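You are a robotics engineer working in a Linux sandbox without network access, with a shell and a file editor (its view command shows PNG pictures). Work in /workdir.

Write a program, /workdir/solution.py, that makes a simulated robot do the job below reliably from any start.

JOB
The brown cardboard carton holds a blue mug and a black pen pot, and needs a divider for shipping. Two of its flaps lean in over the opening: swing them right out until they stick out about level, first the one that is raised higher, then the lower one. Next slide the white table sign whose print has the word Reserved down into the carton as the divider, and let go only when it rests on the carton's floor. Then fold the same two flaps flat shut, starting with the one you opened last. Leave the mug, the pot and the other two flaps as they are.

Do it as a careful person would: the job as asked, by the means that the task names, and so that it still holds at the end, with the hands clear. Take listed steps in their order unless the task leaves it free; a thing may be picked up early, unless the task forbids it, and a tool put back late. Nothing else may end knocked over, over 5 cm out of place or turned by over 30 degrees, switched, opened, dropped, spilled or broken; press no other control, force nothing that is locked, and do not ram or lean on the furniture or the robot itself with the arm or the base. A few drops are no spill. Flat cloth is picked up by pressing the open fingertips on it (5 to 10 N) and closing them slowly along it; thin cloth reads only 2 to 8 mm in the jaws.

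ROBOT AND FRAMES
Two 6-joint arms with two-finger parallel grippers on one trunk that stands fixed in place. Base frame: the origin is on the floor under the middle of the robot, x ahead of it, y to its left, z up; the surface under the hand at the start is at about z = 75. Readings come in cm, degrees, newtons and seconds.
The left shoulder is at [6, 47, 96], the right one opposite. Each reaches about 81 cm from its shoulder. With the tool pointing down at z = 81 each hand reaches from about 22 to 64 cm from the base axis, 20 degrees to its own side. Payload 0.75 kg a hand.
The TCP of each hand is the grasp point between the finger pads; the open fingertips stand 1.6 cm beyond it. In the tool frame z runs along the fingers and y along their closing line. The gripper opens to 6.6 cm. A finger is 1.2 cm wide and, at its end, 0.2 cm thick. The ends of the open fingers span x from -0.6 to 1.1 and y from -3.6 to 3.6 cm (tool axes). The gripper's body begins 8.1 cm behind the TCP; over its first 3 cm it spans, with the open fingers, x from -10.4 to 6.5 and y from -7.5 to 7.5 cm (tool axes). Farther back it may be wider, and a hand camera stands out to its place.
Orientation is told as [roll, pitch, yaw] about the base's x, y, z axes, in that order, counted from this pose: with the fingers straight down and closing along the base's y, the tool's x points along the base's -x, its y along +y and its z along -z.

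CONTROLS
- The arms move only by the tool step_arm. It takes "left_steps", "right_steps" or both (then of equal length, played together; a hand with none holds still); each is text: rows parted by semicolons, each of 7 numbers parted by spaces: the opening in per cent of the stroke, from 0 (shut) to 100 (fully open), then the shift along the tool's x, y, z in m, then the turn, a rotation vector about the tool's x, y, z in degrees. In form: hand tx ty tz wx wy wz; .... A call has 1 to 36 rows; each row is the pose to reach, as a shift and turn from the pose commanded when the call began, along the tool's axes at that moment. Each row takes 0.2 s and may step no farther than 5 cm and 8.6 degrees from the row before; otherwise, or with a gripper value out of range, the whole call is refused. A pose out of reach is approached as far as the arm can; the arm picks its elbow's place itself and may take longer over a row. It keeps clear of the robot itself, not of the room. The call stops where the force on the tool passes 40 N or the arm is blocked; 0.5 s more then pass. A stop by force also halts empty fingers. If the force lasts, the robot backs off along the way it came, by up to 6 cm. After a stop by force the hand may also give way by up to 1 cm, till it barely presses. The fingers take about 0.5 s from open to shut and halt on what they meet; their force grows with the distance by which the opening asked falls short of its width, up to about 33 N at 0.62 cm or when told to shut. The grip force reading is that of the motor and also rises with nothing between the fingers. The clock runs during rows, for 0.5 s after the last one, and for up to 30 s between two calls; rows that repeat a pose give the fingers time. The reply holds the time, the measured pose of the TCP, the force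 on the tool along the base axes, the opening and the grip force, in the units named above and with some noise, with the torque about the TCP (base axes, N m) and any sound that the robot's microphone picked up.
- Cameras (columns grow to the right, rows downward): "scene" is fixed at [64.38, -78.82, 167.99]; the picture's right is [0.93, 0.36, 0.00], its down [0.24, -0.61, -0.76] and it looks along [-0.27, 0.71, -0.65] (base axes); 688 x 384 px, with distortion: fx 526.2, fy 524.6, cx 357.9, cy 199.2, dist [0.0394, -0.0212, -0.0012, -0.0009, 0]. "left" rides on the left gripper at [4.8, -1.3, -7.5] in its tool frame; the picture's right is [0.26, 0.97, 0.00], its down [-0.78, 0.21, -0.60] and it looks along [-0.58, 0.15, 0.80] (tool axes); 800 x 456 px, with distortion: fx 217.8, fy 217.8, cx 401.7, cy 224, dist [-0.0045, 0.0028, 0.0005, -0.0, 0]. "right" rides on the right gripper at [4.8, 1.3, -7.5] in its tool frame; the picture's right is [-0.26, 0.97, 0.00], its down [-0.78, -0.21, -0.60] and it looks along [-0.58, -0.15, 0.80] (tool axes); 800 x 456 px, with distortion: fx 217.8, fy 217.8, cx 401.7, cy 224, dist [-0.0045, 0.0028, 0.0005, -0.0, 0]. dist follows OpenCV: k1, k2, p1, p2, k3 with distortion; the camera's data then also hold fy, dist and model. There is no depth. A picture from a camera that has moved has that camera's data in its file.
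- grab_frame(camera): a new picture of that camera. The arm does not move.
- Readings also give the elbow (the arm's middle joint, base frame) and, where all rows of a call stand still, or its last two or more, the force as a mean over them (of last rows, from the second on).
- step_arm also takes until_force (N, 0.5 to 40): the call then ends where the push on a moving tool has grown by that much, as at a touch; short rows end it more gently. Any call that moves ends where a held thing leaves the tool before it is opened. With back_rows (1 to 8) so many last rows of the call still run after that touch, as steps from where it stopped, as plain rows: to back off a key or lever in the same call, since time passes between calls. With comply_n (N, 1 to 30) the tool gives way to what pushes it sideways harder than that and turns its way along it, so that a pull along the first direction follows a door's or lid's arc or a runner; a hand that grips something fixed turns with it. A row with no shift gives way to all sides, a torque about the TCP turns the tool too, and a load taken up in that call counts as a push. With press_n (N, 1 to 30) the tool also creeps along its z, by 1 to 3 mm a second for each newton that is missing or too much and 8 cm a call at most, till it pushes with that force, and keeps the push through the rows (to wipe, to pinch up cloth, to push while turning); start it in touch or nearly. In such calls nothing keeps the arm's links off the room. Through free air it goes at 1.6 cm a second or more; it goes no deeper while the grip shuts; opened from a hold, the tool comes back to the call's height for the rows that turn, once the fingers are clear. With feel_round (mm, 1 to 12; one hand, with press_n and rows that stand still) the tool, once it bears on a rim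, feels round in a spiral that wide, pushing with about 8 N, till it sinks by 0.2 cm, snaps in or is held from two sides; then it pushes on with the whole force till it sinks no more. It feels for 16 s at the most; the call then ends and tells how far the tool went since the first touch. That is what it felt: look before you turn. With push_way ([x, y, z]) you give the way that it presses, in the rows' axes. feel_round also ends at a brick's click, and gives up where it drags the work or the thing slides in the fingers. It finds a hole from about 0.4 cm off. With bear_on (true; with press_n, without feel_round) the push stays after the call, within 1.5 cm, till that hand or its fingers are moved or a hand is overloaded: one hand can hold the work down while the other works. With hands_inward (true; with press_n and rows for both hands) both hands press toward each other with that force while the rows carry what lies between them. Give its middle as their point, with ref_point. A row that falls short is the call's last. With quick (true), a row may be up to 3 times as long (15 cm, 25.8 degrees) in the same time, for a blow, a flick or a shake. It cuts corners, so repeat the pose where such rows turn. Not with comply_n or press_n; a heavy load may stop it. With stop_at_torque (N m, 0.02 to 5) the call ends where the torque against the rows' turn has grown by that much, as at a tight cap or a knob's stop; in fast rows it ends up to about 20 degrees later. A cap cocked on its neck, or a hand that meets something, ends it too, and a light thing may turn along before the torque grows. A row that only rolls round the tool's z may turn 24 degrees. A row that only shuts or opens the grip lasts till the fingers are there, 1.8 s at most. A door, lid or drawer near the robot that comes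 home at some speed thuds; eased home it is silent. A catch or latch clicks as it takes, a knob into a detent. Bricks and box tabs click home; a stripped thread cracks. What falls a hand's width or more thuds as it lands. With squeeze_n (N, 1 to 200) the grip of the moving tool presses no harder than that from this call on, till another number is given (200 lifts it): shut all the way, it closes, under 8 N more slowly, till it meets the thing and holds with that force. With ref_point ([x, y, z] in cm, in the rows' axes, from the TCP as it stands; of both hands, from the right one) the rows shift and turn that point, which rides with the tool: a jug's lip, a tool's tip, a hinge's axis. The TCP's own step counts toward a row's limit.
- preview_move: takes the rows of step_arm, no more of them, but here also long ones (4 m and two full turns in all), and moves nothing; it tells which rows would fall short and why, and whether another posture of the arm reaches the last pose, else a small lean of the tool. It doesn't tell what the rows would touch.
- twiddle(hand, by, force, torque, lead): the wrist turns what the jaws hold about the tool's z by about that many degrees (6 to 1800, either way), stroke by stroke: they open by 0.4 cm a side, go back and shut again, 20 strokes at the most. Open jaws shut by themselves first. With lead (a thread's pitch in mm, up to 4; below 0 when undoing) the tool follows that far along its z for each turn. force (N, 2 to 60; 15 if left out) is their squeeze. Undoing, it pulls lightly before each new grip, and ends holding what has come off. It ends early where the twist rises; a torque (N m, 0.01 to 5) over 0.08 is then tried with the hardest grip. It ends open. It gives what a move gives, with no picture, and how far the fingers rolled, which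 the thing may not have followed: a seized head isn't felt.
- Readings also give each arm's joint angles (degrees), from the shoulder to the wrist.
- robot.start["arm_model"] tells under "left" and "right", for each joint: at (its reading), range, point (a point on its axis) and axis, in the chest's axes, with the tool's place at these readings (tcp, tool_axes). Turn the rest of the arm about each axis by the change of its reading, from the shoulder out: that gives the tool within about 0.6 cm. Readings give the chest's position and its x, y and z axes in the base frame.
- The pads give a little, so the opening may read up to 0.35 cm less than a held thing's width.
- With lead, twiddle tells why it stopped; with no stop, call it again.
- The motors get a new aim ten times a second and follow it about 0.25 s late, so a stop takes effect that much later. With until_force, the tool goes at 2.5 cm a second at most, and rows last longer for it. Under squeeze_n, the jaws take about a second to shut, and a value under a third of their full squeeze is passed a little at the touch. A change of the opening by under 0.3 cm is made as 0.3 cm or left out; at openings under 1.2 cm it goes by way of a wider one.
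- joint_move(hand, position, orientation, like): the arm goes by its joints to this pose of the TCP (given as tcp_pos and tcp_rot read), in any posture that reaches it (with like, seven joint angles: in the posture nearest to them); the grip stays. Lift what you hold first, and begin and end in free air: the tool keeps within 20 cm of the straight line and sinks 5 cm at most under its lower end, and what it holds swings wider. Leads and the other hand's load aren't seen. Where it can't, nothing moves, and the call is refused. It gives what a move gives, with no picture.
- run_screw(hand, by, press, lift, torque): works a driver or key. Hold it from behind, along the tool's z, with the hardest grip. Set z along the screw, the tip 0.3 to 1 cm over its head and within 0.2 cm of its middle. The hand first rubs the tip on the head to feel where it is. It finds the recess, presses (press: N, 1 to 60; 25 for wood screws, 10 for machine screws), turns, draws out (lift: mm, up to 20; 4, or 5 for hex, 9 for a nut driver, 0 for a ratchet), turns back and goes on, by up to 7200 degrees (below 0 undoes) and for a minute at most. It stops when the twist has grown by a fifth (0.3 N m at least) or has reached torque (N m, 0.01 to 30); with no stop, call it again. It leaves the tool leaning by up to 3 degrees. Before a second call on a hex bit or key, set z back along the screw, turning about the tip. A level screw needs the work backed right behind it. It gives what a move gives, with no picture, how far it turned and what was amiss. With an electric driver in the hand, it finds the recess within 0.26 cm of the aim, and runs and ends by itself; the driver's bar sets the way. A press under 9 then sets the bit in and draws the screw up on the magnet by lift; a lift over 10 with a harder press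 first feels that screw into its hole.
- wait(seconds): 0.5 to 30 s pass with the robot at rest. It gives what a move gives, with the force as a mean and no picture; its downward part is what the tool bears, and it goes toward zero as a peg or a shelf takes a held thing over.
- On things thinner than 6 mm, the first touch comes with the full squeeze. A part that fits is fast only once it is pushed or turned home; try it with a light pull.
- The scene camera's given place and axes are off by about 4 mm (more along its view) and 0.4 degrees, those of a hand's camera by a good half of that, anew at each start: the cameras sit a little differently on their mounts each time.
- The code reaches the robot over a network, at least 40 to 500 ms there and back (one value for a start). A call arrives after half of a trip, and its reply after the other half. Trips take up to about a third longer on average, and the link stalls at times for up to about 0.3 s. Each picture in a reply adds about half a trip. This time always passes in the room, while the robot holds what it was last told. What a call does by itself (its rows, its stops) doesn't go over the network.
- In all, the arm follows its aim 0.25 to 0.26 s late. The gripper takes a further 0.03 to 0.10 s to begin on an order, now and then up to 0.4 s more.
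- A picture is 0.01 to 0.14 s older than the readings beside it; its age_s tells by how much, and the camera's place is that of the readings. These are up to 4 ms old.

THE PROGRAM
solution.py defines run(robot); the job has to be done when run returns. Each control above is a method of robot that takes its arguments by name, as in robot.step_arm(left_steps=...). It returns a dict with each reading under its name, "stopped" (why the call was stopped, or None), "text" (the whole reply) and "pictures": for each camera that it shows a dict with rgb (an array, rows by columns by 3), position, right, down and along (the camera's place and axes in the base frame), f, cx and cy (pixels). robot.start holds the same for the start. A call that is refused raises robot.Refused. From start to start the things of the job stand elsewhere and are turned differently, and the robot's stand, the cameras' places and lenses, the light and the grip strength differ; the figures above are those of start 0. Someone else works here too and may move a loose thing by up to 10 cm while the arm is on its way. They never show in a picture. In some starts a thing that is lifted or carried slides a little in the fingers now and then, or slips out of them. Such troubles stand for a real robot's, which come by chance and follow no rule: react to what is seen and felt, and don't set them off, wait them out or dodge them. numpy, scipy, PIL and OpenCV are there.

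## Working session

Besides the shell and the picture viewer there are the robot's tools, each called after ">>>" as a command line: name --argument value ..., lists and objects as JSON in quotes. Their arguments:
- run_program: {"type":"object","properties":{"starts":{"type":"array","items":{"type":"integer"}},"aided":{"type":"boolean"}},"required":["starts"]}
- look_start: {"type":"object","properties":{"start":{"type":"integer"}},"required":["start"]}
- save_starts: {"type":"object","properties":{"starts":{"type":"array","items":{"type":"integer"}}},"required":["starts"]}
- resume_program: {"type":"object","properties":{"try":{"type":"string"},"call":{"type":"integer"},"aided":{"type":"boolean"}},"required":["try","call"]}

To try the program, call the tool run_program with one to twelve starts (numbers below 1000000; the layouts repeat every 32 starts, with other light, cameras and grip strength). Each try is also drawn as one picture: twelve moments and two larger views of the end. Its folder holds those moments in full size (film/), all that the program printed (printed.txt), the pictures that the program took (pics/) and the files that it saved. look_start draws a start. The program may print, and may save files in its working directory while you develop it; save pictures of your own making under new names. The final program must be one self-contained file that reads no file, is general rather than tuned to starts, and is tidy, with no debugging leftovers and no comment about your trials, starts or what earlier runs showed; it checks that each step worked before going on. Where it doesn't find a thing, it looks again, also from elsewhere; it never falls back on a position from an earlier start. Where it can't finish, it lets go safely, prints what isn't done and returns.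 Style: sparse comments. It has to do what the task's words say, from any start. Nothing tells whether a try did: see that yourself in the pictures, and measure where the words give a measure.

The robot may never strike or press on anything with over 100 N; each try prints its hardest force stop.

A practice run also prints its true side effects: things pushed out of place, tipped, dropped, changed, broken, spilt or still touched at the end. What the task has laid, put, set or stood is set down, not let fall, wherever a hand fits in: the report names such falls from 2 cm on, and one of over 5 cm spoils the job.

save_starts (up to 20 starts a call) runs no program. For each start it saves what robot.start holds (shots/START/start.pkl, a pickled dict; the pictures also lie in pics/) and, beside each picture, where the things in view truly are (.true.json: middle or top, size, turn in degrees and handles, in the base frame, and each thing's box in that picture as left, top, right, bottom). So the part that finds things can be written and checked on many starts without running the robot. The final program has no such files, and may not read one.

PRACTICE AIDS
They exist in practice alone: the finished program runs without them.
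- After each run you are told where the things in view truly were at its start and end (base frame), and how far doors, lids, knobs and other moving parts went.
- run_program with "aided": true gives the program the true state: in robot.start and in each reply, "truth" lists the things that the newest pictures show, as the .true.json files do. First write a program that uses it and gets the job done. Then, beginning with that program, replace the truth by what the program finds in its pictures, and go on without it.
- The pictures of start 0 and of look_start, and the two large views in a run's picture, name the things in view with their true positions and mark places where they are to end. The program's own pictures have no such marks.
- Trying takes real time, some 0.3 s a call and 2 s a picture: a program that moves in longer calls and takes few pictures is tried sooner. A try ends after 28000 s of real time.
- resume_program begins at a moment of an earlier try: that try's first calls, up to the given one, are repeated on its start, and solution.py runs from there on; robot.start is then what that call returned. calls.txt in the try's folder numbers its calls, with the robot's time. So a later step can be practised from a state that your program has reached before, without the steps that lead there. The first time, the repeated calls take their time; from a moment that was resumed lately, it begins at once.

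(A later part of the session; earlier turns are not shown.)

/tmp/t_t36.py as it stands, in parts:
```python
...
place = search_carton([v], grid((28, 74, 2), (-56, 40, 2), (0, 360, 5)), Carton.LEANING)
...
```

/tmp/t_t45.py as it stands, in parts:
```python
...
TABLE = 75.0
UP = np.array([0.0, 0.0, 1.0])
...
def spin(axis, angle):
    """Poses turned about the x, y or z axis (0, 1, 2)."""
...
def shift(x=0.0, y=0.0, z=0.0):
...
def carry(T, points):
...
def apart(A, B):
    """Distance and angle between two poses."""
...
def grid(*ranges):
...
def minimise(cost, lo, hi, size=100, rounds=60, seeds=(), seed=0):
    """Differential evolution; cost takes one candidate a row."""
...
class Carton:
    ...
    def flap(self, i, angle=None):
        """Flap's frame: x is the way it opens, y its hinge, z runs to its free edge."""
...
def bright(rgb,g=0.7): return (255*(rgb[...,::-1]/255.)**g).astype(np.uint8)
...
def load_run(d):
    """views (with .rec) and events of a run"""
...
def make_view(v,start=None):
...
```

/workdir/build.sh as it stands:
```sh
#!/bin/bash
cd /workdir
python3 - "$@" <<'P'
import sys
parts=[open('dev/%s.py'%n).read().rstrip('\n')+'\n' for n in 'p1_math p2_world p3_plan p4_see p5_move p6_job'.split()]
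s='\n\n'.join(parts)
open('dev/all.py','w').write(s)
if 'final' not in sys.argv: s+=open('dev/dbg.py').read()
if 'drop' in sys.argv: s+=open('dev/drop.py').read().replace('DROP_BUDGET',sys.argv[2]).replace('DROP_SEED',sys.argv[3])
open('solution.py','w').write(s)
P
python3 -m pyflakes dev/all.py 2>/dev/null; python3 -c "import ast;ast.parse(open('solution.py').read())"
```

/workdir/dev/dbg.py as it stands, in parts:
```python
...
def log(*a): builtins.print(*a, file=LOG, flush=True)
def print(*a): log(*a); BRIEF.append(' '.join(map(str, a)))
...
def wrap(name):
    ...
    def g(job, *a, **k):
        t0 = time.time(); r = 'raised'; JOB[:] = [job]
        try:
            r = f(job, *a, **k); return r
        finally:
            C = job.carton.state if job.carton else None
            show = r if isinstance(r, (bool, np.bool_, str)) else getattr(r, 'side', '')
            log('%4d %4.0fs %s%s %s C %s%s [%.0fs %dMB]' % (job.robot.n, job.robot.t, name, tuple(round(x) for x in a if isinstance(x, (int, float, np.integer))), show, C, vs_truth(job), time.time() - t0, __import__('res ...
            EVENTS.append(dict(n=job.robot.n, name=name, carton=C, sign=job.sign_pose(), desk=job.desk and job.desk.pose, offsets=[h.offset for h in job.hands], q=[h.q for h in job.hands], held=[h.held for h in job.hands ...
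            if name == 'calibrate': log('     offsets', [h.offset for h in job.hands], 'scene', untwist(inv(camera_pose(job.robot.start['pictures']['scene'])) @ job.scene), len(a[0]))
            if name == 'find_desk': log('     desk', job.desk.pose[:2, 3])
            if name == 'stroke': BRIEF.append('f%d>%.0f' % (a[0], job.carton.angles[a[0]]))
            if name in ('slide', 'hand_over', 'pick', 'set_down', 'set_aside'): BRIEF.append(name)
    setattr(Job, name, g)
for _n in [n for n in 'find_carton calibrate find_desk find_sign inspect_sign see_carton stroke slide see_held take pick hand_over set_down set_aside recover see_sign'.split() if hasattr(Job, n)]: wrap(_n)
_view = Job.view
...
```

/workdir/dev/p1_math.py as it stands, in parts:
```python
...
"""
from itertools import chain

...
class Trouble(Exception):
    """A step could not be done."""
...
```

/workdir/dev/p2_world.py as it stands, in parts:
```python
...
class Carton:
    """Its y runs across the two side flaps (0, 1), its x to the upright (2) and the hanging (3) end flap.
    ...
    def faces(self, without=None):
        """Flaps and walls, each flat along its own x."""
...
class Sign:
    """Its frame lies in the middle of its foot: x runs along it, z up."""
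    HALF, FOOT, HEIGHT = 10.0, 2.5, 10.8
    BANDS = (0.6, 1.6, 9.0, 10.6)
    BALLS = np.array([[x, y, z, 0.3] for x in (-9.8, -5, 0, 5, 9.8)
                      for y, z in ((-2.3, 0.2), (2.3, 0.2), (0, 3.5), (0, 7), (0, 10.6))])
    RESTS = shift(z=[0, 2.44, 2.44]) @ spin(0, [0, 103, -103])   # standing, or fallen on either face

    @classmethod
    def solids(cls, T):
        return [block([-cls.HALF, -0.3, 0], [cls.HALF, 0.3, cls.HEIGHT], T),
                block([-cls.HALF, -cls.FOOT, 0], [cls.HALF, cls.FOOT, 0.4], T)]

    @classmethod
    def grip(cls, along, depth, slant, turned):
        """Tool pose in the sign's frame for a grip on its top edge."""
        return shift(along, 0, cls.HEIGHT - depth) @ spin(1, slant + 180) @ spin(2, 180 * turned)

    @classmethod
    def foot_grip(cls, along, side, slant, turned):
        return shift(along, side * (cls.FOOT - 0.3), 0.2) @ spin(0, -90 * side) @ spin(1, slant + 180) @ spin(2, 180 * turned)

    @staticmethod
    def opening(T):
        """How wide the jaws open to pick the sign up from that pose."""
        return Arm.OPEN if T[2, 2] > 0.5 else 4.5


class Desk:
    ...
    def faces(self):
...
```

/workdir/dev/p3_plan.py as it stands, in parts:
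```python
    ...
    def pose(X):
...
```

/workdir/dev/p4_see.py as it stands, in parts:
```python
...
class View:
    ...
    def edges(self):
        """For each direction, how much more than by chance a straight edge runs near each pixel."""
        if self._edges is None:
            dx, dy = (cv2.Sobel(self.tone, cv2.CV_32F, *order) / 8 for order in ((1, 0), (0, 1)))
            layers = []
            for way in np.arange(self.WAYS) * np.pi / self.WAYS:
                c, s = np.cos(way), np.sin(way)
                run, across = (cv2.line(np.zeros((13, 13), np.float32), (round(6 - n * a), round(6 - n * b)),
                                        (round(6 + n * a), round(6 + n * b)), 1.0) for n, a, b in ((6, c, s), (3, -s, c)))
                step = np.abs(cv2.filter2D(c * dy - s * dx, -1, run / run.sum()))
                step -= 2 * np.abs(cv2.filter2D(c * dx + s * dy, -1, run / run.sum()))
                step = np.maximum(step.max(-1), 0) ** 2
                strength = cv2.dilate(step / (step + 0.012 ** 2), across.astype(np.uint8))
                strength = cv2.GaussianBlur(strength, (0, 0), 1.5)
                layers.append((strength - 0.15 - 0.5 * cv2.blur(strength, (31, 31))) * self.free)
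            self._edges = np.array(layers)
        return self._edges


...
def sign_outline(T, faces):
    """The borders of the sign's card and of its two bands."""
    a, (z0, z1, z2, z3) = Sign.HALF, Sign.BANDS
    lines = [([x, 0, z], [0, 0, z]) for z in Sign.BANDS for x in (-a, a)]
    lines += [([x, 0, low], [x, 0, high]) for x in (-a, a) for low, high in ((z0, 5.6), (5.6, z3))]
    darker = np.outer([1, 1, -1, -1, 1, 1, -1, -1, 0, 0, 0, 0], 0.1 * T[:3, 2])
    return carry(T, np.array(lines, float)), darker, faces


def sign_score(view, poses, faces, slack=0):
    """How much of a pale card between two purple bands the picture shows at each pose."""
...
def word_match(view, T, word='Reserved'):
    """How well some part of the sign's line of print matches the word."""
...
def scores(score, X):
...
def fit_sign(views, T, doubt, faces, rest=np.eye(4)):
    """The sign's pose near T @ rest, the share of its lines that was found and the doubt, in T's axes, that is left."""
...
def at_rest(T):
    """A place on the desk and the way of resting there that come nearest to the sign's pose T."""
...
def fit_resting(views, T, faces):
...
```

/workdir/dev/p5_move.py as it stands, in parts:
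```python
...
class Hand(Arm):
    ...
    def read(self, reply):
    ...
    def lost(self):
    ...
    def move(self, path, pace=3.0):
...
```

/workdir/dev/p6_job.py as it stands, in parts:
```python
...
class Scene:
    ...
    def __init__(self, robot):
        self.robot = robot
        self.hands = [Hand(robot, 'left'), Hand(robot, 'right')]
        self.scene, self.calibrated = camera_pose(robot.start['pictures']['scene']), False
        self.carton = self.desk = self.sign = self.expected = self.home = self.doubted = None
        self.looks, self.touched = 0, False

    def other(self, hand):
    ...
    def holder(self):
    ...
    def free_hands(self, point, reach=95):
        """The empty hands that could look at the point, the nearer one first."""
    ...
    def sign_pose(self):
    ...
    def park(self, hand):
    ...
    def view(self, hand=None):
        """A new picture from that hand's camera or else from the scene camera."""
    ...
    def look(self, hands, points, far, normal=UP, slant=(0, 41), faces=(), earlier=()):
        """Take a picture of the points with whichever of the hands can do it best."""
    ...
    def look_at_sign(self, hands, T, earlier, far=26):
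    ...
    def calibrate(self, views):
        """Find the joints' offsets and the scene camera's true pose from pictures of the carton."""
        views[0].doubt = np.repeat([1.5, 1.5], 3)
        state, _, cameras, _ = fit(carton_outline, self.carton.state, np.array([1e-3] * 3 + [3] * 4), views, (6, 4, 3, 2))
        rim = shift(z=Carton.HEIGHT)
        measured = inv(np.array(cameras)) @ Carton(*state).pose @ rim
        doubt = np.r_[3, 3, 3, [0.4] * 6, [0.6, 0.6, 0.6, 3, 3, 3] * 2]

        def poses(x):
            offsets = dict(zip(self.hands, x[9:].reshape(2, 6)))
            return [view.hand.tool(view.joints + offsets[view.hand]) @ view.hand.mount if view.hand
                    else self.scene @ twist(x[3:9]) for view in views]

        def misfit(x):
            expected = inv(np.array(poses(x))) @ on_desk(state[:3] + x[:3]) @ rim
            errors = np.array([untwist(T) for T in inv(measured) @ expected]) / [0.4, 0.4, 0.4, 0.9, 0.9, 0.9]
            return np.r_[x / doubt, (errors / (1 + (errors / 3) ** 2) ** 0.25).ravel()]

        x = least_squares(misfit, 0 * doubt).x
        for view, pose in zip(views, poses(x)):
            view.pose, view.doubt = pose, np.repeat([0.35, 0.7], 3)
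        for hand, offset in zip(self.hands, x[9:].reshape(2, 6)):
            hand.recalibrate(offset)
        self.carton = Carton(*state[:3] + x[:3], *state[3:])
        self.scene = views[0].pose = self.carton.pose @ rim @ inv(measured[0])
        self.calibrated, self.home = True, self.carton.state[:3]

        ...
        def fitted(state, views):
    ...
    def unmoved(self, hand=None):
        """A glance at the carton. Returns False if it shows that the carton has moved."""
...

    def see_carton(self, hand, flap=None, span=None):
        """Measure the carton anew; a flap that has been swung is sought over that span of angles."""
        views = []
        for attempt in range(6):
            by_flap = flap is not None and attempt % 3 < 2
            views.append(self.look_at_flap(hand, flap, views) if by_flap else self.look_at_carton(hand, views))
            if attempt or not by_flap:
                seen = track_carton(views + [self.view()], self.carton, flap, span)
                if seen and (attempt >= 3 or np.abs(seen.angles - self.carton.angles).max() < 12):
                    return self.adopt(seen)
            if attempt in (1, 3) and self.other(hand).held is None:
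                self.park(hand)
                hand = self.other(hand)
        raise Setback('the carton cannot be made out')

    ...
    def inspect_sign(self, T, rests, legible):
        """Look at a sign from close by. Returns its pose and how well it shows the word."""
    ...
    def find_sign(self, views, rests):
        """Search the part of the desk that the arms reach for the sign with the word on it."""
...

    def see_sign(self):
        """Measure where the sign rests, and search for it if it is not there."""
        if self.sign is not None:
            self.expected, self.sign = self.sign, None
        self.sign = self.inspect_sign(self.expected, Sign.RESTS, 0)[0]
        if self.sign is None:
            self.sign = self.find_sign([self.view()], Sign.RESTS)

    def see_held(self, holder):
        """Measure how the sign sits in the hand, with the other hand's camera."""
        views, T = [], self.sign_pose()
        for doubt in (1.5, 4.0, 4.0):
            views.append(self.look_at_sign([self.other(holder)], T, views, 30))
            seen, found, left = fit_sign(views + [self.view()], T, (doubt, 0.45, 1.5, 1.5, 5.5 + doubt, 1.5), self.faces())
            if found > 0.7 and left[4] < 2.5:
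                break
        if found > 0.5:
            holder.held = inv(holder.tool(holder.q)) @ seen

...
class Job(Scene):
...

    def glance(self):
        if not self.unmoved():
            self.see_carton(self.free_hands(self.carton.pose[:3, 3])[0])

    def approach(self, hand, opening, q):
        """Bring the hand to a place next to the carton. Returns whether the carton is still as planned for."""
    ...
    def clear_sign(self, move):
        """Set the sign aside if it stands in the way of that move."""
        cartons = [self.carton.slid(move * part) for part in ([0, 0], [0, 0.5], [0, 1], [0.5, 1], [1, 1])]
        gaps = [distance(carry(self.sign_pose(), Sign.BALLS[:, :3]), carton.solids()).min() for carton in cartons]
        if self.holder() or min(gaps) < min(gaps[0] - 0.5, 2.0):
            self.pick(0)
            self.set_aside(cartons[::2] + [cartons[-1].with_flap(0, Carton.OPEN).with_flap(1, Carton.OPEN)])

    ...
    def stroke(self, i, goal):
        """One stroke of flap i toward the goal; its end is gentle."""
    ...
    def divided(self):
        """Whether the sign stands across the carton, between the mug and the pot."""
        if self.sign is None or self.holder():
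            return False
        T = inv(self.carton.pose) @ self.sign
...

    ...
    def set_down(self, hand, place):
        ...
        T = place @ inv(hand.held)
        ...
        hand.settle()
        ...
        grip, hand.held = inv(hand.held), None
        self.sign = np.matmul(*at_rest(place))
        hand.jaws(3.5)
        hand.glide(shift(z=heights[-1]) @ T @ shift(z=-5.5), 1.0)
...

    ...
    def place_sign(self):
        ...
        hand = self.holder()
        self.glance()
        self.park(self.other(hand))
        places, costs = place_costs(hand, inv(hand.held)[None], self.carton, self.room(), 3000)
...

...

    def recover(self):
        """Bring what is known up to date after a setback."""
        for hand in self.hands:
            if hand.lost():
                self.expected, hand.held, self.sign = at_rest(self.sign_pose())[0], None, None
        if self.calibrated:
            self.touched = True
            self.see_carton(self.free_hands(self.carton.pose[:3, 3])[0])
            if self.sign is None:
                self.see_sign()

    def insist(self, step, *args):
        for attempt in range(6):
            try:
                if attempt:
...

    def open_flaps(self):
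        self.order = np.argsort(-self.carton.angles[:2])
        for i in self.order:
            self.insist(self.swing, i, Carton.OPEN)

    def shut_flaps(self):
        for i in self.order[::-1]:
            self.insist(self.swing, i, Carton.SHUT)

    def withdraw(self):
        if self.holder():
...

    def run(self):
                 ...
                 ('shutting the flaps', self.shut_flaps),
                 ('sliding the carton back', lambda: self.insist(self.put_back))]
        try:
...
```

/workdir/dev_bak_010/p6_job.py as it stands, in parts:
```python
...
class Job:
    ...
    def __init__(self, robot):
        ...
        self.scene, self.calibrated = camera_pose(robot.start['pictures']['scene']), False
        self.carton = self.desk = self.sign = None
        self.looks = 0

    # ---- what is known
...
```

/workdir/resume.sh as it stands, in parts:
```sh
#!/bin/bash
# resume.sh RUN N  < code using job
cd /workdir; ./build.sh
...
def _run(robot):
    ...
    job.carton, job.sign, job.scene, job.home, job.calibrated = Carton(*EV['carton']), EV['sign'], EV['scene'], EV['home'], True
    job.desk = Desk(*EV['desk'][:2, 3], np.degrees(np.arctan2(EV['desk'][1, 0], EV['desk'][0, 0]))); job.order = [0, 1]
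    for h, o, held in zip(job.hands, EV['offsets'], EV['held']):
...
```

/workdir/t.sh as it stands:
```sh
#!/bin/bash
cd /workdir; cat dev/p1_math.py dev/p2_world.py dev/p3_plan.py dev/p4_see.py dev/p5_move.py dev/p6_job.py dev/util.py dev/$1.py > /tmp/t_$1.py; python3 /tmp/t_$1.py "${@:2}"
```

```bash
cd /workdir && python3 - <<'E'
p='dev/p4_see.py'; s=open(p).read()
s=s.replace('''            layers = []
            for way in np.arange(self.WAYS) * np.pi / self.WAYS:
                c, s = np.cos(way), np.sin(way)
''','''            self._edges = np.empty((self.WAYS,) + self.light.shape, np.float16)
            for way, layer in zip(np.linspace(0, np.pi, self.WAYS, False, dtype=np.float32), self._edges):
                c, s = np.cos(way), np.sin(way)
''')
s=s.replace('''                layers.append((strength - 0.15 - 0.5 * cv2.blur(strength, (31, 31))) * self.free)
            self._edges = np.array(layers)
''','''                layer[:] = (strength - 0.15 - 0.5 * cv2.blur(strength, (31, 31))) * self.free
''')
open(p,'w').write(s)
p='dev/p6_job.py'; s=open(p).read()
s=s.replace("self.looks, self.touched = 0, False","self.looks, self.touched, self.fallen = 0, False, False")
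s=s.replace('''        """Whether the sign stands across the carton, between the mug and the pot."""
        if self.sign is None or self.holder():''','''        """Whether the sign has been set down across the carton, between the mug and the pot."""
        if self.sign is None or self.fallen or self.holder():''')
s=s.replace('''                self.expected, hand.held, self.sign = at_rest(self.sign_pose())[0], None, None
''','''                self.expected, self.fallen = at_rest(self.sign_pose())[0], True
                self.sign = hand.held = None
''')
s=s.replace('''        self.sign = np.matmul(*at_rest(place))
''','''        self.sign, self.fallen = np.matmul(*at_rest(place)), False
''')
open(p,'w').write(s)
E
./t.sh t46 | tail -3; python3 -c "
import numpy as np
for w,w32 in zip(np.arange(12)*np.pi/12,np.linspace(0,np.pi,12,False,dtype=np.float32)):
    print([(round(6-n*np.cos(w)),round(6-n*np.sin(w)),round(6+n*np.cos(w)),round(6+n*np.sin(w)))==(round(6-n*np.cos(w32)),round(6-n*np.sin(w32)),round(6+n*np.cos(w32)),round(6+n*np.sin(w32))) for n in (6,3)],end='')
"
```

```text
orient 259 225
edges 259 231
orient 266 234
[True, True][True, True][True, True][True, True][True, True][True, True][True, True][True, True][True, False][True, True][True, True][True, True]
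```

```bash
cd /workdir && cat > dev/t47.py <<'E'
ims=[]
for run,n0 in (('020_start50',158),('020_start58',114)):
    V,E=load_run(run)
    vs=[v for v in V if v['n']>=n0]
    print(run,[(v['n'],v['cam']) for v in vs][:12])
    pick=[vs[0]]+[v for v in vs if v['cam']!='scene'][:2]
    ims+= [cv2.resize(bright(make_view(v).rgb),(640,365)) for v in pick]
cv2.imwrite('/tmp/m.png',np.vstack([np.hstack(ims[:3]),np.hstack(ims[3:])]))
E
./t.sh t47
```

```text
020_start50 [(158, 'scene'), (162, 'right'), (163, 'scene'), (166, 'right'), (170, 'right'), (171, 'scene'), (175, 'left'), (176, 'scene'), (179, 'left'), (180, 'scene'), (184, 'right'), (185, 'scene')]
020_start58 [(114, 'scene'), (118, 'right'), (119, 'scene'), (122, 'left'), (126, 'left'), (127, 'scene'), (130, 'left'), (131, 'scene'), (134, 'left'), (135, 'scene'), (139, 'right'), (140, 'scene')]
```

View /tmp/m.png

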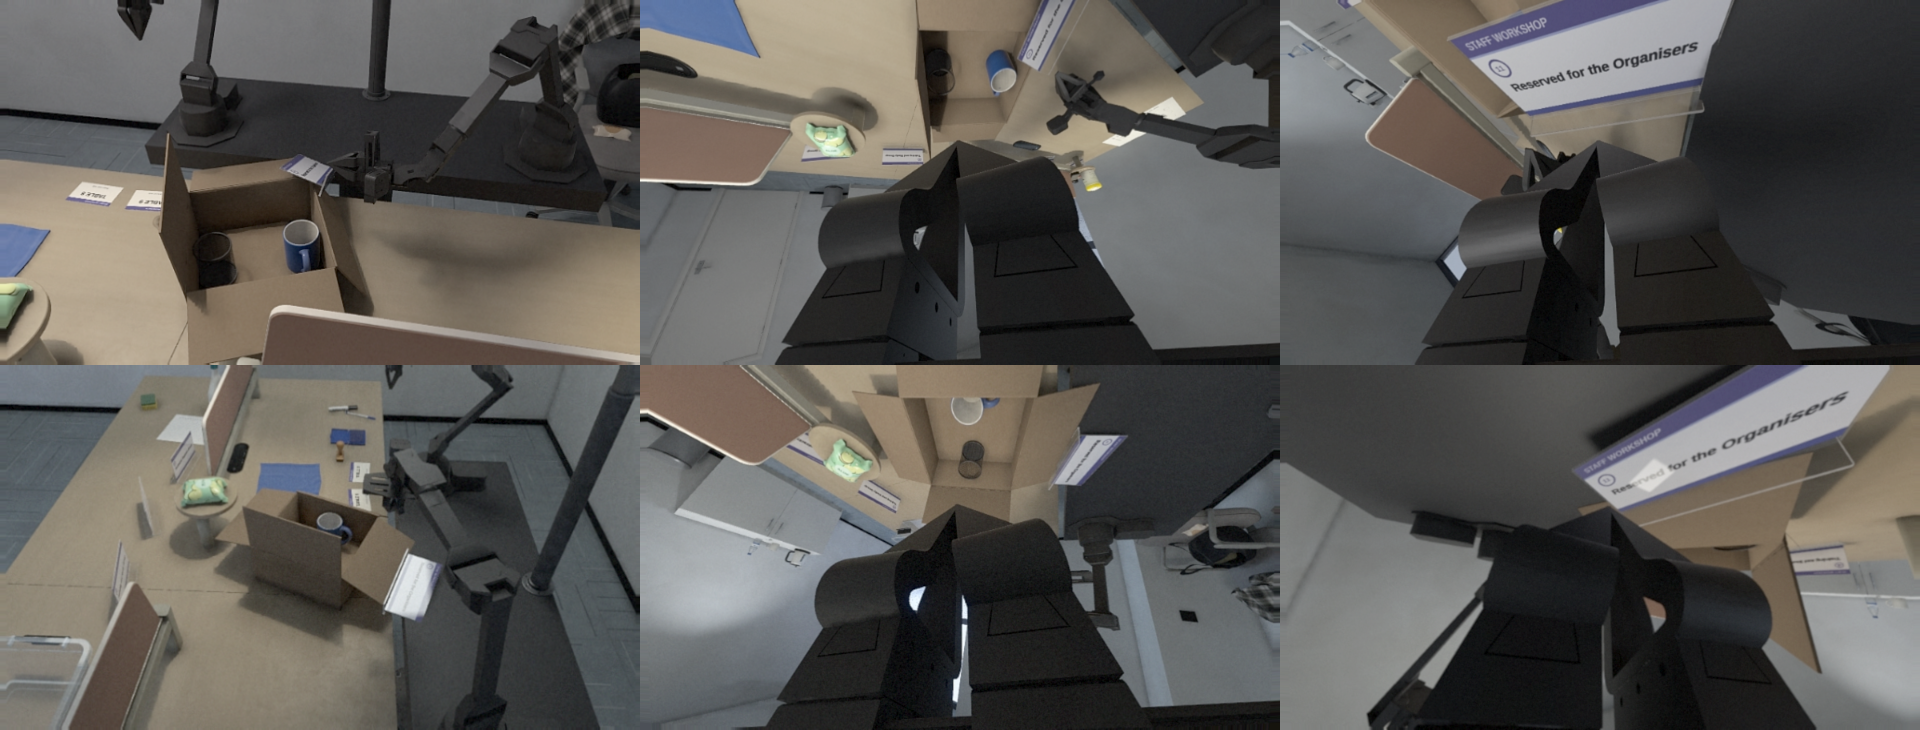

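```bash
cd /workdir && python3 - <<'E'
p='dev/p4_see.py'; s=open(p).read()
s+='''

def search_sign(views, place, faces):
    """The pose, in any attitude and near that place, at which the pictures best show a sign; it may be upside down."""
    def poses(X):
        return shift(*X[:, :3].T) @ spin(2, X[:, 3]) @ spin(1, X[:, 4]) @ spin(0, X[:, 5]) @ shift(z=-Sign.MIDDLE)

    def cost(X):
        return -scores(lambda X: sum(np.maximum(sign_score(view, poses(X), faces, 3), -0.5) for view in views), X)

    lo, hi = [*place[:2] - 24, TABLE + 1, -10, -45, -110], [*place[:2] + 24, TABLE + 20, 190, 45, 110]
    return poses(minimise(cost, lo, hi, 300, 80, np.random.default_rng(len(views)).uniform(lo, hi, (200000, 6)))[0][None])[0]


def fit_fallen(views, T, faces):
    """Like fit_sign for a sign in any attitude, whichever way up it fits better; one that rests on the desk is fitted there."""
    flipped = T @ shift(z=2 * Sign.MIDDLE) @ spin(1, 180)
    T, found, left = max((fit_sign(views, guess, (1.5, 1.5, 1.5, 6, 6, 6), faces) for guess in (T, flipped)), key=lambda fitted: fitted[1])
    far, turn = apart(T, np.matmul(*at_rest(T)))
    return fit_resting(views, T, faces) if far < 1.5 and turn < 8 else (T, found, left)
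'''
open(p,'w').write(s)
p='dev/p2_world.py'; s=open(p).read()
s=s.replace("HALF, FOOT, HEIGHT = 10.0, 2.5, 10.8","HALF, FOOT, MIDDLE, HEIGHT = 10.0, 2.5, 5.6, 10.8")
open(p,'w').write(s)
p='dev/p4_see.py'; s=open(p).read()
s=s.replace("((z0, 5.6), (5.6, z3))","((z0, Sign.MIDDLE), (Sign.MIDDLE, z3))")
open(p,'w').write(s)
E
cat > dev/t48.py <<'E'
import re
ims=[]
for run in eval(sys.argv[1]):
    V,E=load_run(run)
    for n0 in [int(x) for x in re.findall(r'DROP at (\d+)',open(f'runs/{run}/log.txt').read())]:
        vs=[v for v in V if v['n']>=n0]
        hs=[v for v in vs if v['cam']!='scene'][:2]; sc=[v for v in vs if v['cam']=='scene' and v['n']>hs[0]['n']][0]
        e=[e for e in E if e['n']>=n0][0]; c=Carton(*hs[1]['carton']); faces=c.faces()
        g=hs[1]['truth']['table sign']
        if g['centre'][2]<70: continue
        views=[make_view(v) for v in hs+[sc]]
        t=time.time(); T0=search_sign(views,e['sign'][:3,3],faces); t1=time.time()
        T,found,left=fit_fallen(views,T0,faces)
        print(run,n0,'err',carry(T,np.array([[0,0,5.4]]))[0]-g['centre'],'tilt %.0f/%s'%(np.degrees(np.arccos(T[2,2])),g['tilt']),'found %.2f'%found,left,'word',[round(word_match(v,T),2) for v in views[:2]],'%.0fs %.0fs'%(t1-t,time.time()-t1),flush=True)
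E
export OMP_NUM_THREADS=1; (./t.sh t48 "['020_start50','020_start58','020_start55']" > /tmp/a.txt &  sleep 1; ./t.sh t48 "['020_start51','020_start54']" > /tmp/b.txt; wait); cat /tmp/a.txt /tmp/b.txt
```

```text
020_start50 117 err [ 0.1 -0.4 -0.2] tilt 103/103 found 0.93 [0.3 0.2 0.  0.1 0.1 0.6] word [np.float32(0.4), np.float32(0.37)] 4s 1s
020_start50 158 err [ 0.5 -0.6  0.1] tilt 74/77 found 0.87 [0.4 0.3 0.3 0.8 1.  0.7] word [np.float32(0.54), np.float32(0.71)] 4s 0s
020_start58 114 err [ 0.7 -0.6 -0.2] tilt 89/90 found 0.58 [0.4 0.4 0.4 1.2 1.  0.9] word [np.float32(0.4), np.float32(0.45)] 5s 0s
020_start55 98 err [-13.8 -29.9  -0.1] tilt 59/103 found 0.29 [1.5 0.8 0.8 3.  3.2 1.3] word [np.float32(0.31), np.float32(0.16)] 6s 0s
020_start55 137 err [ 0.1  0.1 -0.2] tilt 103/103 found 0.70 [0.6 0.5 0.  0.1 0.1 1.3] word [np.float32(0.29), np.float32(0.47)] 5s 1s
020_start51 95 err [ 2.8 -0.2 -1.2] tilt 13/0 found 0.55 [0.7 0.6 0.6 4.1 1.2 2.2] word [np.float32(0.39), np.float32(0.43)] 6s 0s
020_start51 109 err [ 0.6  0.9 -0.2] tilt 103/103 found 0.90 [0.3 0.3 0.  0.1 0.1 0.8] word [np.float32(0.33), np.float32(0.57)] 5s 0s
020_start54 104 err [ 4.5  3.7 -3.4] tilt 79/0 found 0.47 [1.5 0.8 1.3 3.4 5.8 1.4] word [np.float32(0.31), np.float32(0.27)] 5s 0s
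020_start54 159 err [ 0.8  2.1 -3.2] tilt 160/0 found 0.74 [1.2 0.9 1.2 1.9 3.9 2.7] word [np.float32(0.46), np.float32(0.36)] 5s 0s
```

```bash
cd /workdir && python3 - <<'E'
p='dev/p6_job.py'; s=open(p).read()
old=s[s.index("    def see_sign(self):"):s.index("    def see_held(self, holder):")]
new='''    def find_fallen(self, place):
        """Search around the place over which the sign fell; it may stand, lie or lean anyhow."""
        area, views = grid((-14, 15, 14), (-14, 15, 14), (6, 7)) + place, []
        for _ in range(3):
            views.append(self.look(self.free_hands(place), area, 42, UP, (25, 50), self.faces(), views))
            self.park(views[-1].hand)
            scene = self.view()
            T, found, _ = fit_fallen(views + [scene], search_sign(views + [scene], place, self.faces()), self.faces())
            if found > 0.5:
                self.sign = T
                views.append(self.look_at_sign(self.free_hands(T[:3, 3]), T, views))
                self.park(views[-1].hand)
                self.sign = None
                T, found, _ = fit_fallen(views + [scene], T, self.faces())
                if found > 0.6 and word_match(views[-1], T) > self.LEGIBLE - 0.05:
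                    return T

    def see_sign(self):
        """Measure where the sign rests, and search for it if it is not there."""
        if self.sign is not None:
            self.expected, self.sign = at_rest(self.sign), None
        if self.fallen:
            self.sign = self.find_fallen(self.expected[0][:3, 3])
        if self.sign is None:
            self.sign = self.inspect_sign(np.matmul(*self.expected), Sign.RESTS, 0)[0]
        if self.sign is None:
            self.sign = self.find_sign([self.view()], Sign.RESTS)

'''
s=s.replace(old,new)
old=s[s.index("    def recover(self):"):s.index("    def insist(self, step, *args):")]
new='''    def recover(self):
        """Bring what is known up to date after a setback; a falling sign may have hit any flap."""
        dropped = any(hand.lost() for hand in self.hands)
        if dropped:
            self.expected, self.fallen = (at_rest(self.sign_pose())[0], Sign.RESTS[0]), True
            self.sign = self.holder().held = None
        if self.calibrated:
            self.touched = True
            for i in range(4) if dropped else [None]:
                hand = self.free_hands(self.carton.pose[:3, 3])[0]
                self.park(self.other(hand))
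                with suppress(Setback):
                    self.see_carton(hand, i, dropped and self.carton.angles[i] + np.array([-25, 55]))
'''
s=s.replace(old,new+"\n")
open(p,'w').write(s)
E
grep -n "self.sign\b" dev/p6_job.py | head -40
```

```text
11:        self.carton = self.desk = self.sign = self.expected = self.home = self.doubted = None
27:        return self.sign if holder is None else holder.tool(holder.q) @ holder.held
270:                self.sign = T
273:                self.sign = None
280:        if self.sign is not None:
281:            self.expected, self.sign = at_rest(self.sign), None
283:            self.sign = self.find_fallen(self.expected[0][:3, 3])
284:        if self.sign is None:
285:            self.sign = self.inspect_sign(np.matmul(*self.expected), Sign.RESTS, 0)[0]
286:        if self.sign is None:
287:            self.sign = self.find_sign([self.view()], Sign.RESTS)
309:        self.sign = self.find_sign(views, Sign.RESTS[:1])
348:                self.sign = self.carton.pose @ inv(before.pose) @ self.sign
426:        if self.sign is None or self.fallen or self.holder():
428:        T = inv(self.carton.pose) @ self.sign
459:        cost = [pick_costs(hand, grips, self.sign, self.carton, self.room()) for hand in self.hands] + np.maximum(onward, own)
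465:        self.sign = self.take(hand, self.sign, grips[best])
466:        hand.held = inv(hand.tool(hand.q)) @ self.sign
468:        hand.glide(way_out(self.sign, self.carton) @ hand.tool(hand.goal), 1.0)
512:        self.sign, self.fallen = np.matmul(*at_rest(place)), False
515:        if grip[2, 2] < -0.3 and edge_aside(self.view(hand), self.sign, grip[0, 3])[1] < 0.15:
554:            self.sign = self.holder().held = None
```

```bash
cd /workdir && python3 - <<'E'
p='dev/p6_job.py'; s=open(p).read()
s=s.replace('''            self.expected, self.sign = at_rest(self.sign), None
        if self.fallen:
            self.sign = self.find_fallen(self.expected[0][:3, 3])
        if self.sign is None:
            self.sign = self.inspect_sign(np.matmul(*self.expected), Sign.RESTS, 0)[0]
''','''            self.expected, self.sign = self.sign, None
        if self.fallen:
            self.sign = self.find_fallen(np.r_[self.expected[:2, 3], TABLE])
        if self.sign is None:
            self.sign = self.inspect_sign(self.expected, Sign.RESTS, 0)[0]
''')
old=s[s.index("    def recover(self):"):s.index("    def insist(self, step, *args):")]
new='''    def recover(self):
        """Bring what is known up to date after a setback; a falling sign may have hit any flap."""
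        self.touched = True
        if any(hand.lost() for hand in self.hands):
            self.expected, self.fallen = at_rest(self.sign_pose())[0], True
            self.sign = self.holder().held = None
            for i, angle in enumerate(self.carton.angles):
                with suppress(Setback):
                    self.see_carton(None, i, (angle - 25, min(angle + 60, 156)))
        elif self.calibrated:
            self.see_carton()

'''
s=s.replace(old,new)
s=s.replace('''    def see_carton(self, hand, flap=None, span=None):
        """Measure the carton anew; a flap that has been swung is sought over that span of angles."""
        views = []
''','''    def see_carton(self, hand=None, flap=None, span=None):
        """Measure the carton anew; a flap that has been swung is sought over that span of angles."""
        views, hand = [], hand or self.free_hands(self.carton.pose[:3, 3])[0]
        self.park(self.other(hand))
''')
s=s.replace('''    def glance(self):
        if not self.unmoved():
            self.see_carton(self.free_hands(self.carton.pose[:3, 3])[0])

''','')
s=s.replace('''        self.glance()
''','''        if not self.unmoved():
            self.see_carton()
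''')
s=s.replace('''        """Set the sign aside if it stands in the way of that move."""
''','''        """Set the sign aside if it stands in the way of that move."""
        if self.sign is None:
            self.see_sign()
''')
s=s.replace('''    def withdraw(self):''','''    def mend_flaps(self):
        """Push the two end flaps back if something has knocked them."""
        for i in (2, 2, 3, 3):
            if abs(self.carton.angles[i] - self.found[i]) > 9:
                self.stroke(i, self.found[i])
        if np.abs(self.carton.angles - self.found)[2:].max() > 9:
            raise Trouble('an end flap is not as it was')

    def withdraw(self):''')
s=s.replace('''                 ('sliding the carton back', lambda: self.insist(self.put_back))]''','''                 ('sliding the carton back', lambda: self.insist(self.put_back)),
                 ('leaving the end flaps as they were', lambda: self.insist(self.mend_flaps))]''')
s=s.replace('''        self.calibrated, self.home = True, self.carton.state[:3]''','''        self.calibrated, self.home, self.found = True, self.carton.state[:3], self.carton.angles''')
s=s.replace('''        self.order = np.argsort(-self.carton.angles[:2])
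        for i in self.order:''','''        for i in np.argsort(-self.found[:2]):''')
s=s.replace("for i in self.order[::-1]:","for i in np.argsort(self.found[:2]):")
s=s.replace("self.carton = self.desk = self.sign = self.expected = self.home = self.doubted = None","self.carton = self.desk = self.sign = None\n        self.home = self.found = None          # the carton's place and its flaps' angles to begin with\n        self.expected = self.doubted = None    # poses of the sign")
open(p,'w').write(s)
p='dev/p1_math.py'; s=open(p).read()
s=s.replace("from itertools import chain","from contextlib import suppress\nfrom itertools import chain")
open(p,'w').write(s)
p='dev/dbg.py'; s=open(p).read()
s=s.replace("recover see_sign'","recover see_sign find_fallen'").replace("home=job.home))","home=job.home, found=job.found))")
open(p,'w').write(s)
p='resume.sh'; s=open(p).read()
s=s.replace("job.order = [0, 1]","job.found = EV.get('found', np.array([-35, -60, 3, 128.]))")
open(p,'w').write(s)
E
sed -n '/def see_carton/,/raise Setback/p' dev/p6_job.py; ./build.sh drop 1 1
```

```text
    def see_carton(self, hand=None, flap=None, span=None):
        """Measure the carton anew; a flap that has been swung is sought over that span of angles."""
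        views, hand = [], hand or self.free_hands(self.carton.pose[:3, 3])[0]
        self.park(self.other(hand))
        for attempt in range(6):
            by_flap = flap is not None and attempt % 3 < 2
            views.append(self.look_at_flap(hand, flap, views) if by_flap else self.look_at_carton(hand, views))
            if attempt or not by_flap:
                seen = track_carton(views + [self.view()], self.carton, flap, span)
                if seen and (attempt >= 3 or np.abs(seen.angles - self.carton.angles).max() < 12):
                    return self.adopt(seen)
            if attempt in (1, 3) and self.other(hand).held is None:
                self.park(hand)
                hand = self.other(hand)
        raise Setback('the carton cannot be made out')
```

>>> run_program --starts '[60,61,63,35,82,91]' --aided true

```text
start 60: the program ran to its end; ended at 533 s after 163 calls; force stops 0; side effects: none; picture: runs/021_start60/film.png
truly, at the start (base frame, cm): carton near flap middle [48.3, 12.3, 94.0], turned to -35.1 degrees (shut -90.0, open 104.0); carton far flap middle [52.7, -6.0, 91.9], turned to -60.2 degrees (shut -90.0, open 72.0); table sign middle [34.7, 36.5, 80.4], turned -43.0 degrees; carton wall flap middle [36.6, -1.2, 96.6], turned to 3.0 degrees (shut -90.0, open 3.0); open carton middle [50.7, 2.2, 82.0], turned -166.0 degrees
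truly, at the end (base frame, cm): carton near flap middle [49.0, 9.5, 88.5], turned to -90.0 degrees (shut -90.0, open 104.0); carton far flap middle [52.5, -5.1, 88.5], turned to -90.0 degrees (shut -90.0, open 72.0); table sign middle [50.6, 1.3, 80.8], turned -77.0 degrees; place card middle [30.0, -48.2, 75.1], turned -85.0 degrees
truly, parts that move: carton near flap turns from -90 (shut) to 104 (open) degrees: -35.1 at the start, -90 to 95.8 on the way, -90 at the end; carton far flap turns from -90 (shut) to 72 (open) degrees: -60.2 at the start, -90 to 97 on the way, -90 at the end; carton wall flap turns from -90 (shut) to 3 (open) degrees: 3 at the start, 3 to 3.1 on the way, 3.1 at the end; carton room flap turns from -90 (shut) to 128 (open) degrees: 128.2 at the start, 128.2 to 128.9 on the way, 128.9 at the end; right cable flap turns from 0 (shut) to 100 (open) degrees: -0 at the start, -0 to -0 on the way, -0 at the end
f0>95 | f1>21 | f1>97 | pick | DROP at 100 in carton frame [ -0.  -0.   5.   0.  -0. -91.] -> [0.4 1.2 5.9] tilt 2 | set_down | Setback: the left arm was stopped: DROPPED. | set_down | f1>-90 | f0>-90 | 163 calls 532 s, 333 MB, cpu 199 s

start 61: the program ran to its end; ended at 954 s after 399 calls; force stops 6, the hardest at 54 N; side effects: carton was pushed out of place; sign is still touched; picture: runs/021_start61/film.png
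truly, at the start (base frame, cm): carton near flap middle [45.1, 0.1, 94.0], turned to -35.1 degrees (shut -90.0, open 104.0); carton far flap middle [48.9, -18.3, 91.9], turned to -60.2 degrees (shut -90.0, open 72.0); table sign middle [55.6, 29.0, 80.4], turned -96.0 degrees; carton wall flap middle [33.0, -13.1, 96.6], turned to 3.0 degrees (shut -90.0, open 3.0); pen pot middle [37.9, -12.1, 80.3], turned -168.0 degrees; open carton middle [47.2, -10.1, 82.0], turned -168.0 degrees; mug middle [56.9, -9.9, 80.1], turned -78.0 degrees; place card middle [30.0, -43.6, 75.1], turned -85.0 degrees; carton room flap middle [66.0, -6.1, 85.0], turned to 128.2 degrees (shut -90.0, open 128.0)
truly, at the end (base frame, cm): carton near flap middle [41.1, 15.8, 87.5], turned to 98.7 degrees (shut -90.0, open 104.0); carton far flap middle [48.4, -25.1, 85.9], turned to 112.1 degrees (shut -90.0, open 72.0); table sign middle [40.1, -41.8, 80.9], turned -140.0 degrees; carton top [44.8, -4.9, 75.4], turned -170.0 degrees; place card middle [30.3, -43.4, 75.0], turned -85.0 degrees; place card middle [30.0, -60.6, 75.1], turned -92.0 degrees; microfibre cloth middle [56.8, -74.8, 75.3], its own corners [[69.6, -86.2, 75.3], [68.4, -62.9, 75.4], [44.8, -63.9, 75.3], [45.9, -87.2, 75.3]], 100% lying open; pen pot middle [35.0, -6.6, 80.3], turned -168.0 degrees; open carton middle [44.8, -4.9, 82.0], turned -170.0 degrees; carton wall flap middle [30.5, -7.4, 96.6], turned to 3.1 degrees (shut -90.0, open 3.0); mug middle [54.5, -4.9, 80.1], turned -80.0 degrees
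truly, parts that move: carton near flap turns from -90 (shut) to 104 (open) degrees: -35.1 at the start, -35.1 to 100.8 on the way, 98.7 at the end; carton far flap turns from -90 (shut) to 72 (open) degrees: -60.2 at the start, -60.4 to 112.1 on the way, 112.1 at the end; carton wall flap turns from -90 (shut) to 3 (open) degrees: 3 at the start, 3 to 3.1 on the way, 3.1 at the end; carton room flap turns from -90 (shut) to 128 (open) degrees: 128.2 at the start, 128.2 to 128.7 on the way, 128.7 at the end; right cable flap turns from 0 (shut) to 100 (open) degrees: -0 at the start, -0 to -0 on the way, -0 at the end; back leaf of the table 9 card turns from 0 (shut) to 180 (open) degrees: -0 at the start, -0 to -0 on the way, -0 at the end; back leaf of the table 8 card turns from 0 (shut) to 180 (open) degrees: -0 at the start, -0 to -0 on the way, -0 at the end; canister flap turns from 0 (shut) to 130 (open) degrees: -0 at the start, -0 to -0 on the way, -0 at the end
ded pose is now the measured one. | !! 346 step_arm ['stopped in row 2 (right hand): the force on the tool passed its limit at 42 N (the readings are from after t | set_down | set_aside | Setback: the right arm was stopped: stopped in row 2 (right hand): the force on the tool passed its limit at 42 N (the readings are from after the stop); the commanded pose is now the measured one. | !! 363 step_arm ['stopped in row 2 (right hand): the force on the tool passed its limit at 42 N (the readings are from after t | set_down | set_aside | Setback: the right arm was stopped: stopped in row 2 (right hand): the force on the tool passed its limit at 42 N (the readings are from after the stop); the commanded pose is now the measured one. | !! 380 step_arm ['stopped in row 2 (right hand): the force on the tool passed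 its limit at 40 N (the readings are from after t | set_down | set_aside | Setback: the right arm was stopped: stopped in row 2 (right hand): the force on the tool passed its limit at 40 N (the readings are from after the stop); the commanded pose is now the measured one. | !! 397 step_arm ['stopped in row 2 (right hand): the force on the tool passed its limit at 41 N (the readings are from after t | set_down | set_aside | Setback: the right arm was stopped: stopped in row 2 (right hand): the force on the tool passed its limit at 41 N (the readings are from after the stop); the commanded pose is now the measured one. | The hands are not clear (it went wrong again and again). | 399 calls 954 s, 345 MB, cpu 325 s

start 63: the program ran to its end; ended at 554 s after 193 calls; force stops 0; side effects: none; picture: runs/021_start63/film.png
truly, at the start (base frame, cm): carton near flap middle [50.4, -27.4, 94.0], turned to -35.1 degrees (shut -90.0, open 104.0); carton far flap middle [61.1, -12.0, 91.9], turned to -60.2 degrees (shut -90.0, open 72.0); table sign middle [53.1, 29.9, 80.4], turned 101.0 degrees; carton room flap middle [40.6, -7.9, 85.0], turned to 128.2 degrees (shut -90.0, open 128.0); mug middle [49.5, -12.0, 80.1], turned 55.0 degrees; carton wall flap middle [68.2, -27.2, 96.6], turned to 3.0 degrees (shut -90.0, open 3.0)
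truly, at the end (base frame, cm): carton near flap middle [52.0, -25.0, 88.5], turned to -90.0 degrees (shut -90.0, open 104.0); carton far flap middle [60.6, -12.7, 88.5], turned to -90.0 degrees (shut -90.0, open 72.0); table sign middle [56.9, -18.3, 80.8], turned 55.0 degrees; place card middle [35.0, -58.3, 75.1], turned -85.0 degrees
truly, parts that move: carton near flap turns from -90 (shut) to 104 (open) degrees: -35.1 at the start, -90 to 96.8 on the way, -90 at the end; carton far flap turns from -90 (shut) to 72 (open) degrees: -60.2 at the start, -90 to 97.9 on the way, -90 at the end; carton room flap turns from -90 (shut) to 128 (open) degrees: 128.2 at the start, 128.2 to 128.8 on the way, 128.8 at the end; carton wall flap turns from -90 (shut) to 3 (open) degrees: 3 at the start, 3 to 3.1 on the way, 3.1 at the end; right cable flap turns from 0 (shut) to 100 (open) degrees: -0 at the start, -0 to -0 on the way, -0 at the end; back leaf of the table 8 card turns from 0 (shut) to 180 (open) degrees: -0 at the start, -0 to -0 on the way, -0 at the end
f0>96 | f1>98 | pick | DROP at 87 in carton frame [-37.   9.   6.   3.  -1. 120.] -> [-36.8  13.    5.4] tilt 0 | hand_over | Setback: the left arm was stopped: DROPPED. | pick | set_down | f1>-90 | f0>-89 | 193 calls 554 s, 347 MB, cpu 191 s

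start 35: the program ran to its end; ended at 620 s after 211 calls; force stops 0; side effects: none; picture: runs/021_start35/film.png
truly, at the start (base frame, cm): carton near flap middle [37.7, 0.7, 94.0], turned to -35.1 degrees (shut -90.0, open 104.0); carton far flap middle [41.5, -17.7, 91.9], turned to -60.2 degrees (shut -90.0, open 72.0); table sign middle [46.9, 37.9, 80.4], turned -124.0 degrees; carton top [39.8, -9.5, 75.4], turned -168.0 degrees; carton wall flap middle [25.6, -12.5, 96.6], turned to 3.0 degrees (shut -90.0, open 3.0); pen pot middle [30.5, -11.4, 80.3], turned -168.0 degrees; open carton middle [39.8, -9.5, 82.0], turned -168.0 degrees; mug middle [49.5, -9.3, 80.1], turned -78.0 degrees; carton room flap middle [58.6, -5.6, 85.0], turned to 128.2 degrees (shut -90.0, open 128.0); place card middle [35.0, -47.2, 75.1], turned -85.0 degrees
truly, at the end (base frame, cm): carton near flap middle [38.3, -2.1, 88.5], turned to -90.0 degrees (shut -90.0, open 104.0); carton far flap middle [41.3, -16.8, 88.5], turned to -90.0 degrees (shut -90.0, open 72.0); table sign middle [40.0, -8.8, 80.8], turned -78.0 degrees; carton wall flap middle [25.5, -12.4, 96.6], turned to 3.1 degrees (shut -90.0, open 3.0); place card middle [35.0, -47.2, 75.1], turned -85.0 degrees
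truly, parts that move: carton near flap turns from -90 (shut) to 104 (open) degrees: -35.1 at the start, -90 to 100.1 on the way, -90 at the end; carton far flap turns from -90 (shut) to 72 (open) degrees: -60.2 at the start, -90 to 97.4 on the way, -90 at the end; carton wall flap turns from -90 (shut) to 3 (open) degrees: 3 at the start, 3 to 3.1 on the way, 3.1 at the end; carton room flap turns from -90 (shut) to 128 (open) degrees: 128.2 at the start, 128.2 to 128.9 on the way, 128.9 at the end; right cable flap turns from 0 (shut) to 100 (open) degrees: -0 at the start, -0 to -0 on the way, -0 at the end
f0>99 | f1>98 | pick | DROP at 86 in carton frame [ -1.  -1.  16.   6.  -3. 105.] -> [-0.6 -0.8  5.8] tilt 0 | set_down | Setback: the left arm was stopped: DROPPED. | pick | set_down | f1>-89 | f0>-89 | 211 calls 620 s, 356 MB, cpu 210 s

start 82: the program ran to its end; ended at 996 s after 295 calls; force stops 0; side effects: none; picture: runs/021_start82/film.png
truly, at the start (base frame, cm): carton near flap middle [40.8, -21.6, 94.0], turned to -35.1 degrees (shut -90.0, open 104.0); carton far flap middle [58.1, -14.2, 91.9], turned to -60.2 degrees (shut -90.0, open 72.0); table sign middle [46.7, 25.1, 80.4], turned 111.0 degrees; carton room flap middle [42.9, 0.2, 85.0], turned to 128.2 degrees (shut -90.0, open 128.0); carton wall flap middle [56.1, -30.9, 96.6], turned to 3.0 degrees (shut -90.0, open 3.0); mug middle [48.3, -8.1, 80.1], turned 23.0 degrees; open carton middle [50.4, -17.5, 82.0], turned -67.0 degrees
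truly, at the end (base frame, cm): carton near flap middle [43.4, -20.9, 88.5], turned to -90.0 degrees (shut -90.0, open 104.0); carton far flap middle [57.2, -14.9, 88.5], turned to -90.0 degrees (shut -90.0, open 72.0); table sign middle [49.4, -18.0, 80.8], turned 24.0 degrees; place card middle [30.0, -53.8, 75.1], turned -85.0 degrees; back leaf of the table 9 card middle [30.0, -53.8, 75.0], turned to -0.0 degrees (shut 0.0, open 180.0); carton wall flap middle [56.1, -31.2, 96.6], turned to 2.9 degrees (shut -90.0, open 3.0)
truly, parts that move: carton near flap turns from -90 (shut) to 104 (open) degrees: -35.1 at the start, -90 to 98.7 on the way, -90 at the end; carton far flap turns from -90 (shut) to 72 (open) degrees: -60.2 at the start, -90 to 100.7 on the way, -90 at the end; carton room flap turns from -90 (shut) to 128 (open) degrees: 128.2 at the start, 128.2 to 150 on the way, 128.4 at the end; carton wall flap turns from -90 (shut) to 3 (open) degrees: 3 at the start, 2.9 to 3 on the way, 2.9 at the end; back leaf of the table 9 card turns from 0 (shut) to 180 (open) degrees: -0 at the start, -0 to -0 on the way, -0 at the end; right cable flap turns from 0 (shut) to 100 (open) degrees: -0 at the start, -0 to -0 on the way, -0 at the end; left latch of the clear box turns from 0 (shut) to 158 (open) degrees: 158 at the start, 158 to 158 on the way, 158 at the end
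slide | f0>50 | slide | f0>98 | f1>99 | pick | hand_over | DROP at 137 in carton frame [ -26.   -8.   17.    5.    5. -140.] -> [-30.   -9.3   1.4] tilt 103 | set_down | Setback: the right arm was stopped: DROPPED. | pick | hand_over | set_down | f1>-90 | f0>-90 | slide | f3>127 | 295 calls 996 s, 333 MB, cpu 296 s

start 91: the program ran to its end; ended at 876 s after 292 calls; force stops 0; side effects: none; picture: runs/021_start91/film.png
truly, at the start (base frame, cm): carton near flap middle [64.0, -24.6, 94.0], turned to -35.1 degrees (shut -90.0, open 104.0); carton far flap middle [53.2, -9.2, 91.9], turned to -60.2 degrees (shut -90.0, open 72.0); table sign middle [54.4, 27.5, 80.4], turned 7.0 degrees; carton room flap middle [42.3, -27.1, 85.0], turned to 128.2 degrees (shut -90.0, open 128.0); mug middle [49.2, -20.1, 80.1], turned 125.0 degrees
truly, at the end (base frame, cm): carton near flap middle [62.6, -22.4, 88.5], turned to -90.0 degrees (shut -90.0, open 104.0); carton far flap middle [54.3, -10.0, 88.5], turned to -90.0 degrees (shut -90.0, open 72.0); table sign middle [58.9, -16.5, 80.8], turned 129.0 degrees; place card middle [30.4, -54.0, 75.1], turned -85.0 degrees; carton room flap middle [42.6, -26.9, 84.9], turned to 129.1 degrees (shut -90.0, open 128.0)
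truly, parts that move: carton near flap turns from -90 (shut) to 104 (open) degrees: -35.1 at the start, -90 to 98.4 on the way, -90 at the end; carton far flap turns from -90 (shut) to 72 (open) degrees: -60.2 at the start, -90 to 150 on the way, -90 at the end; carton room flap turns from -90 (shut) to 128 (open) degrees: 128.2 at the start, 128.2 to 129.1 on the way, 129.1 at the end; back leaf of the table 9 card turns from 0 (shut) to 180 (open) degrees: -0 at the start, -0 to -0 on the way, -0 at the end; carton wall flap turns from -90 (shut) to 3 (open) degrees: 3 at the start, 2.9 to 3.1 on the way, 2.9 at the end; right cable flap turns from 0 (shut) to 100 (open) degrees: -0 at the start, -0 to -0 on the way, -0 at the end; back leaf of the table 8 card turns from 0 (shut) to 180 (open) degrees: -0 at the start, -0 to -0 on the way, -0 at the end
Setback: the carton was moved. | slide | f0>98 | f1>98 | pick | DROP at 152 in carton frame [  1.  28.  17.  -0.  -4. -61.] -> [11.4 35.8  1.4] tilt 103 | hand_over | Setback: the left arm was stopped: DROPPED. | pick | hand_over | set_down | f1>-90 | f0>-89 | slide | 292 calls 876 s, 324 MB, cpu 353 s
```

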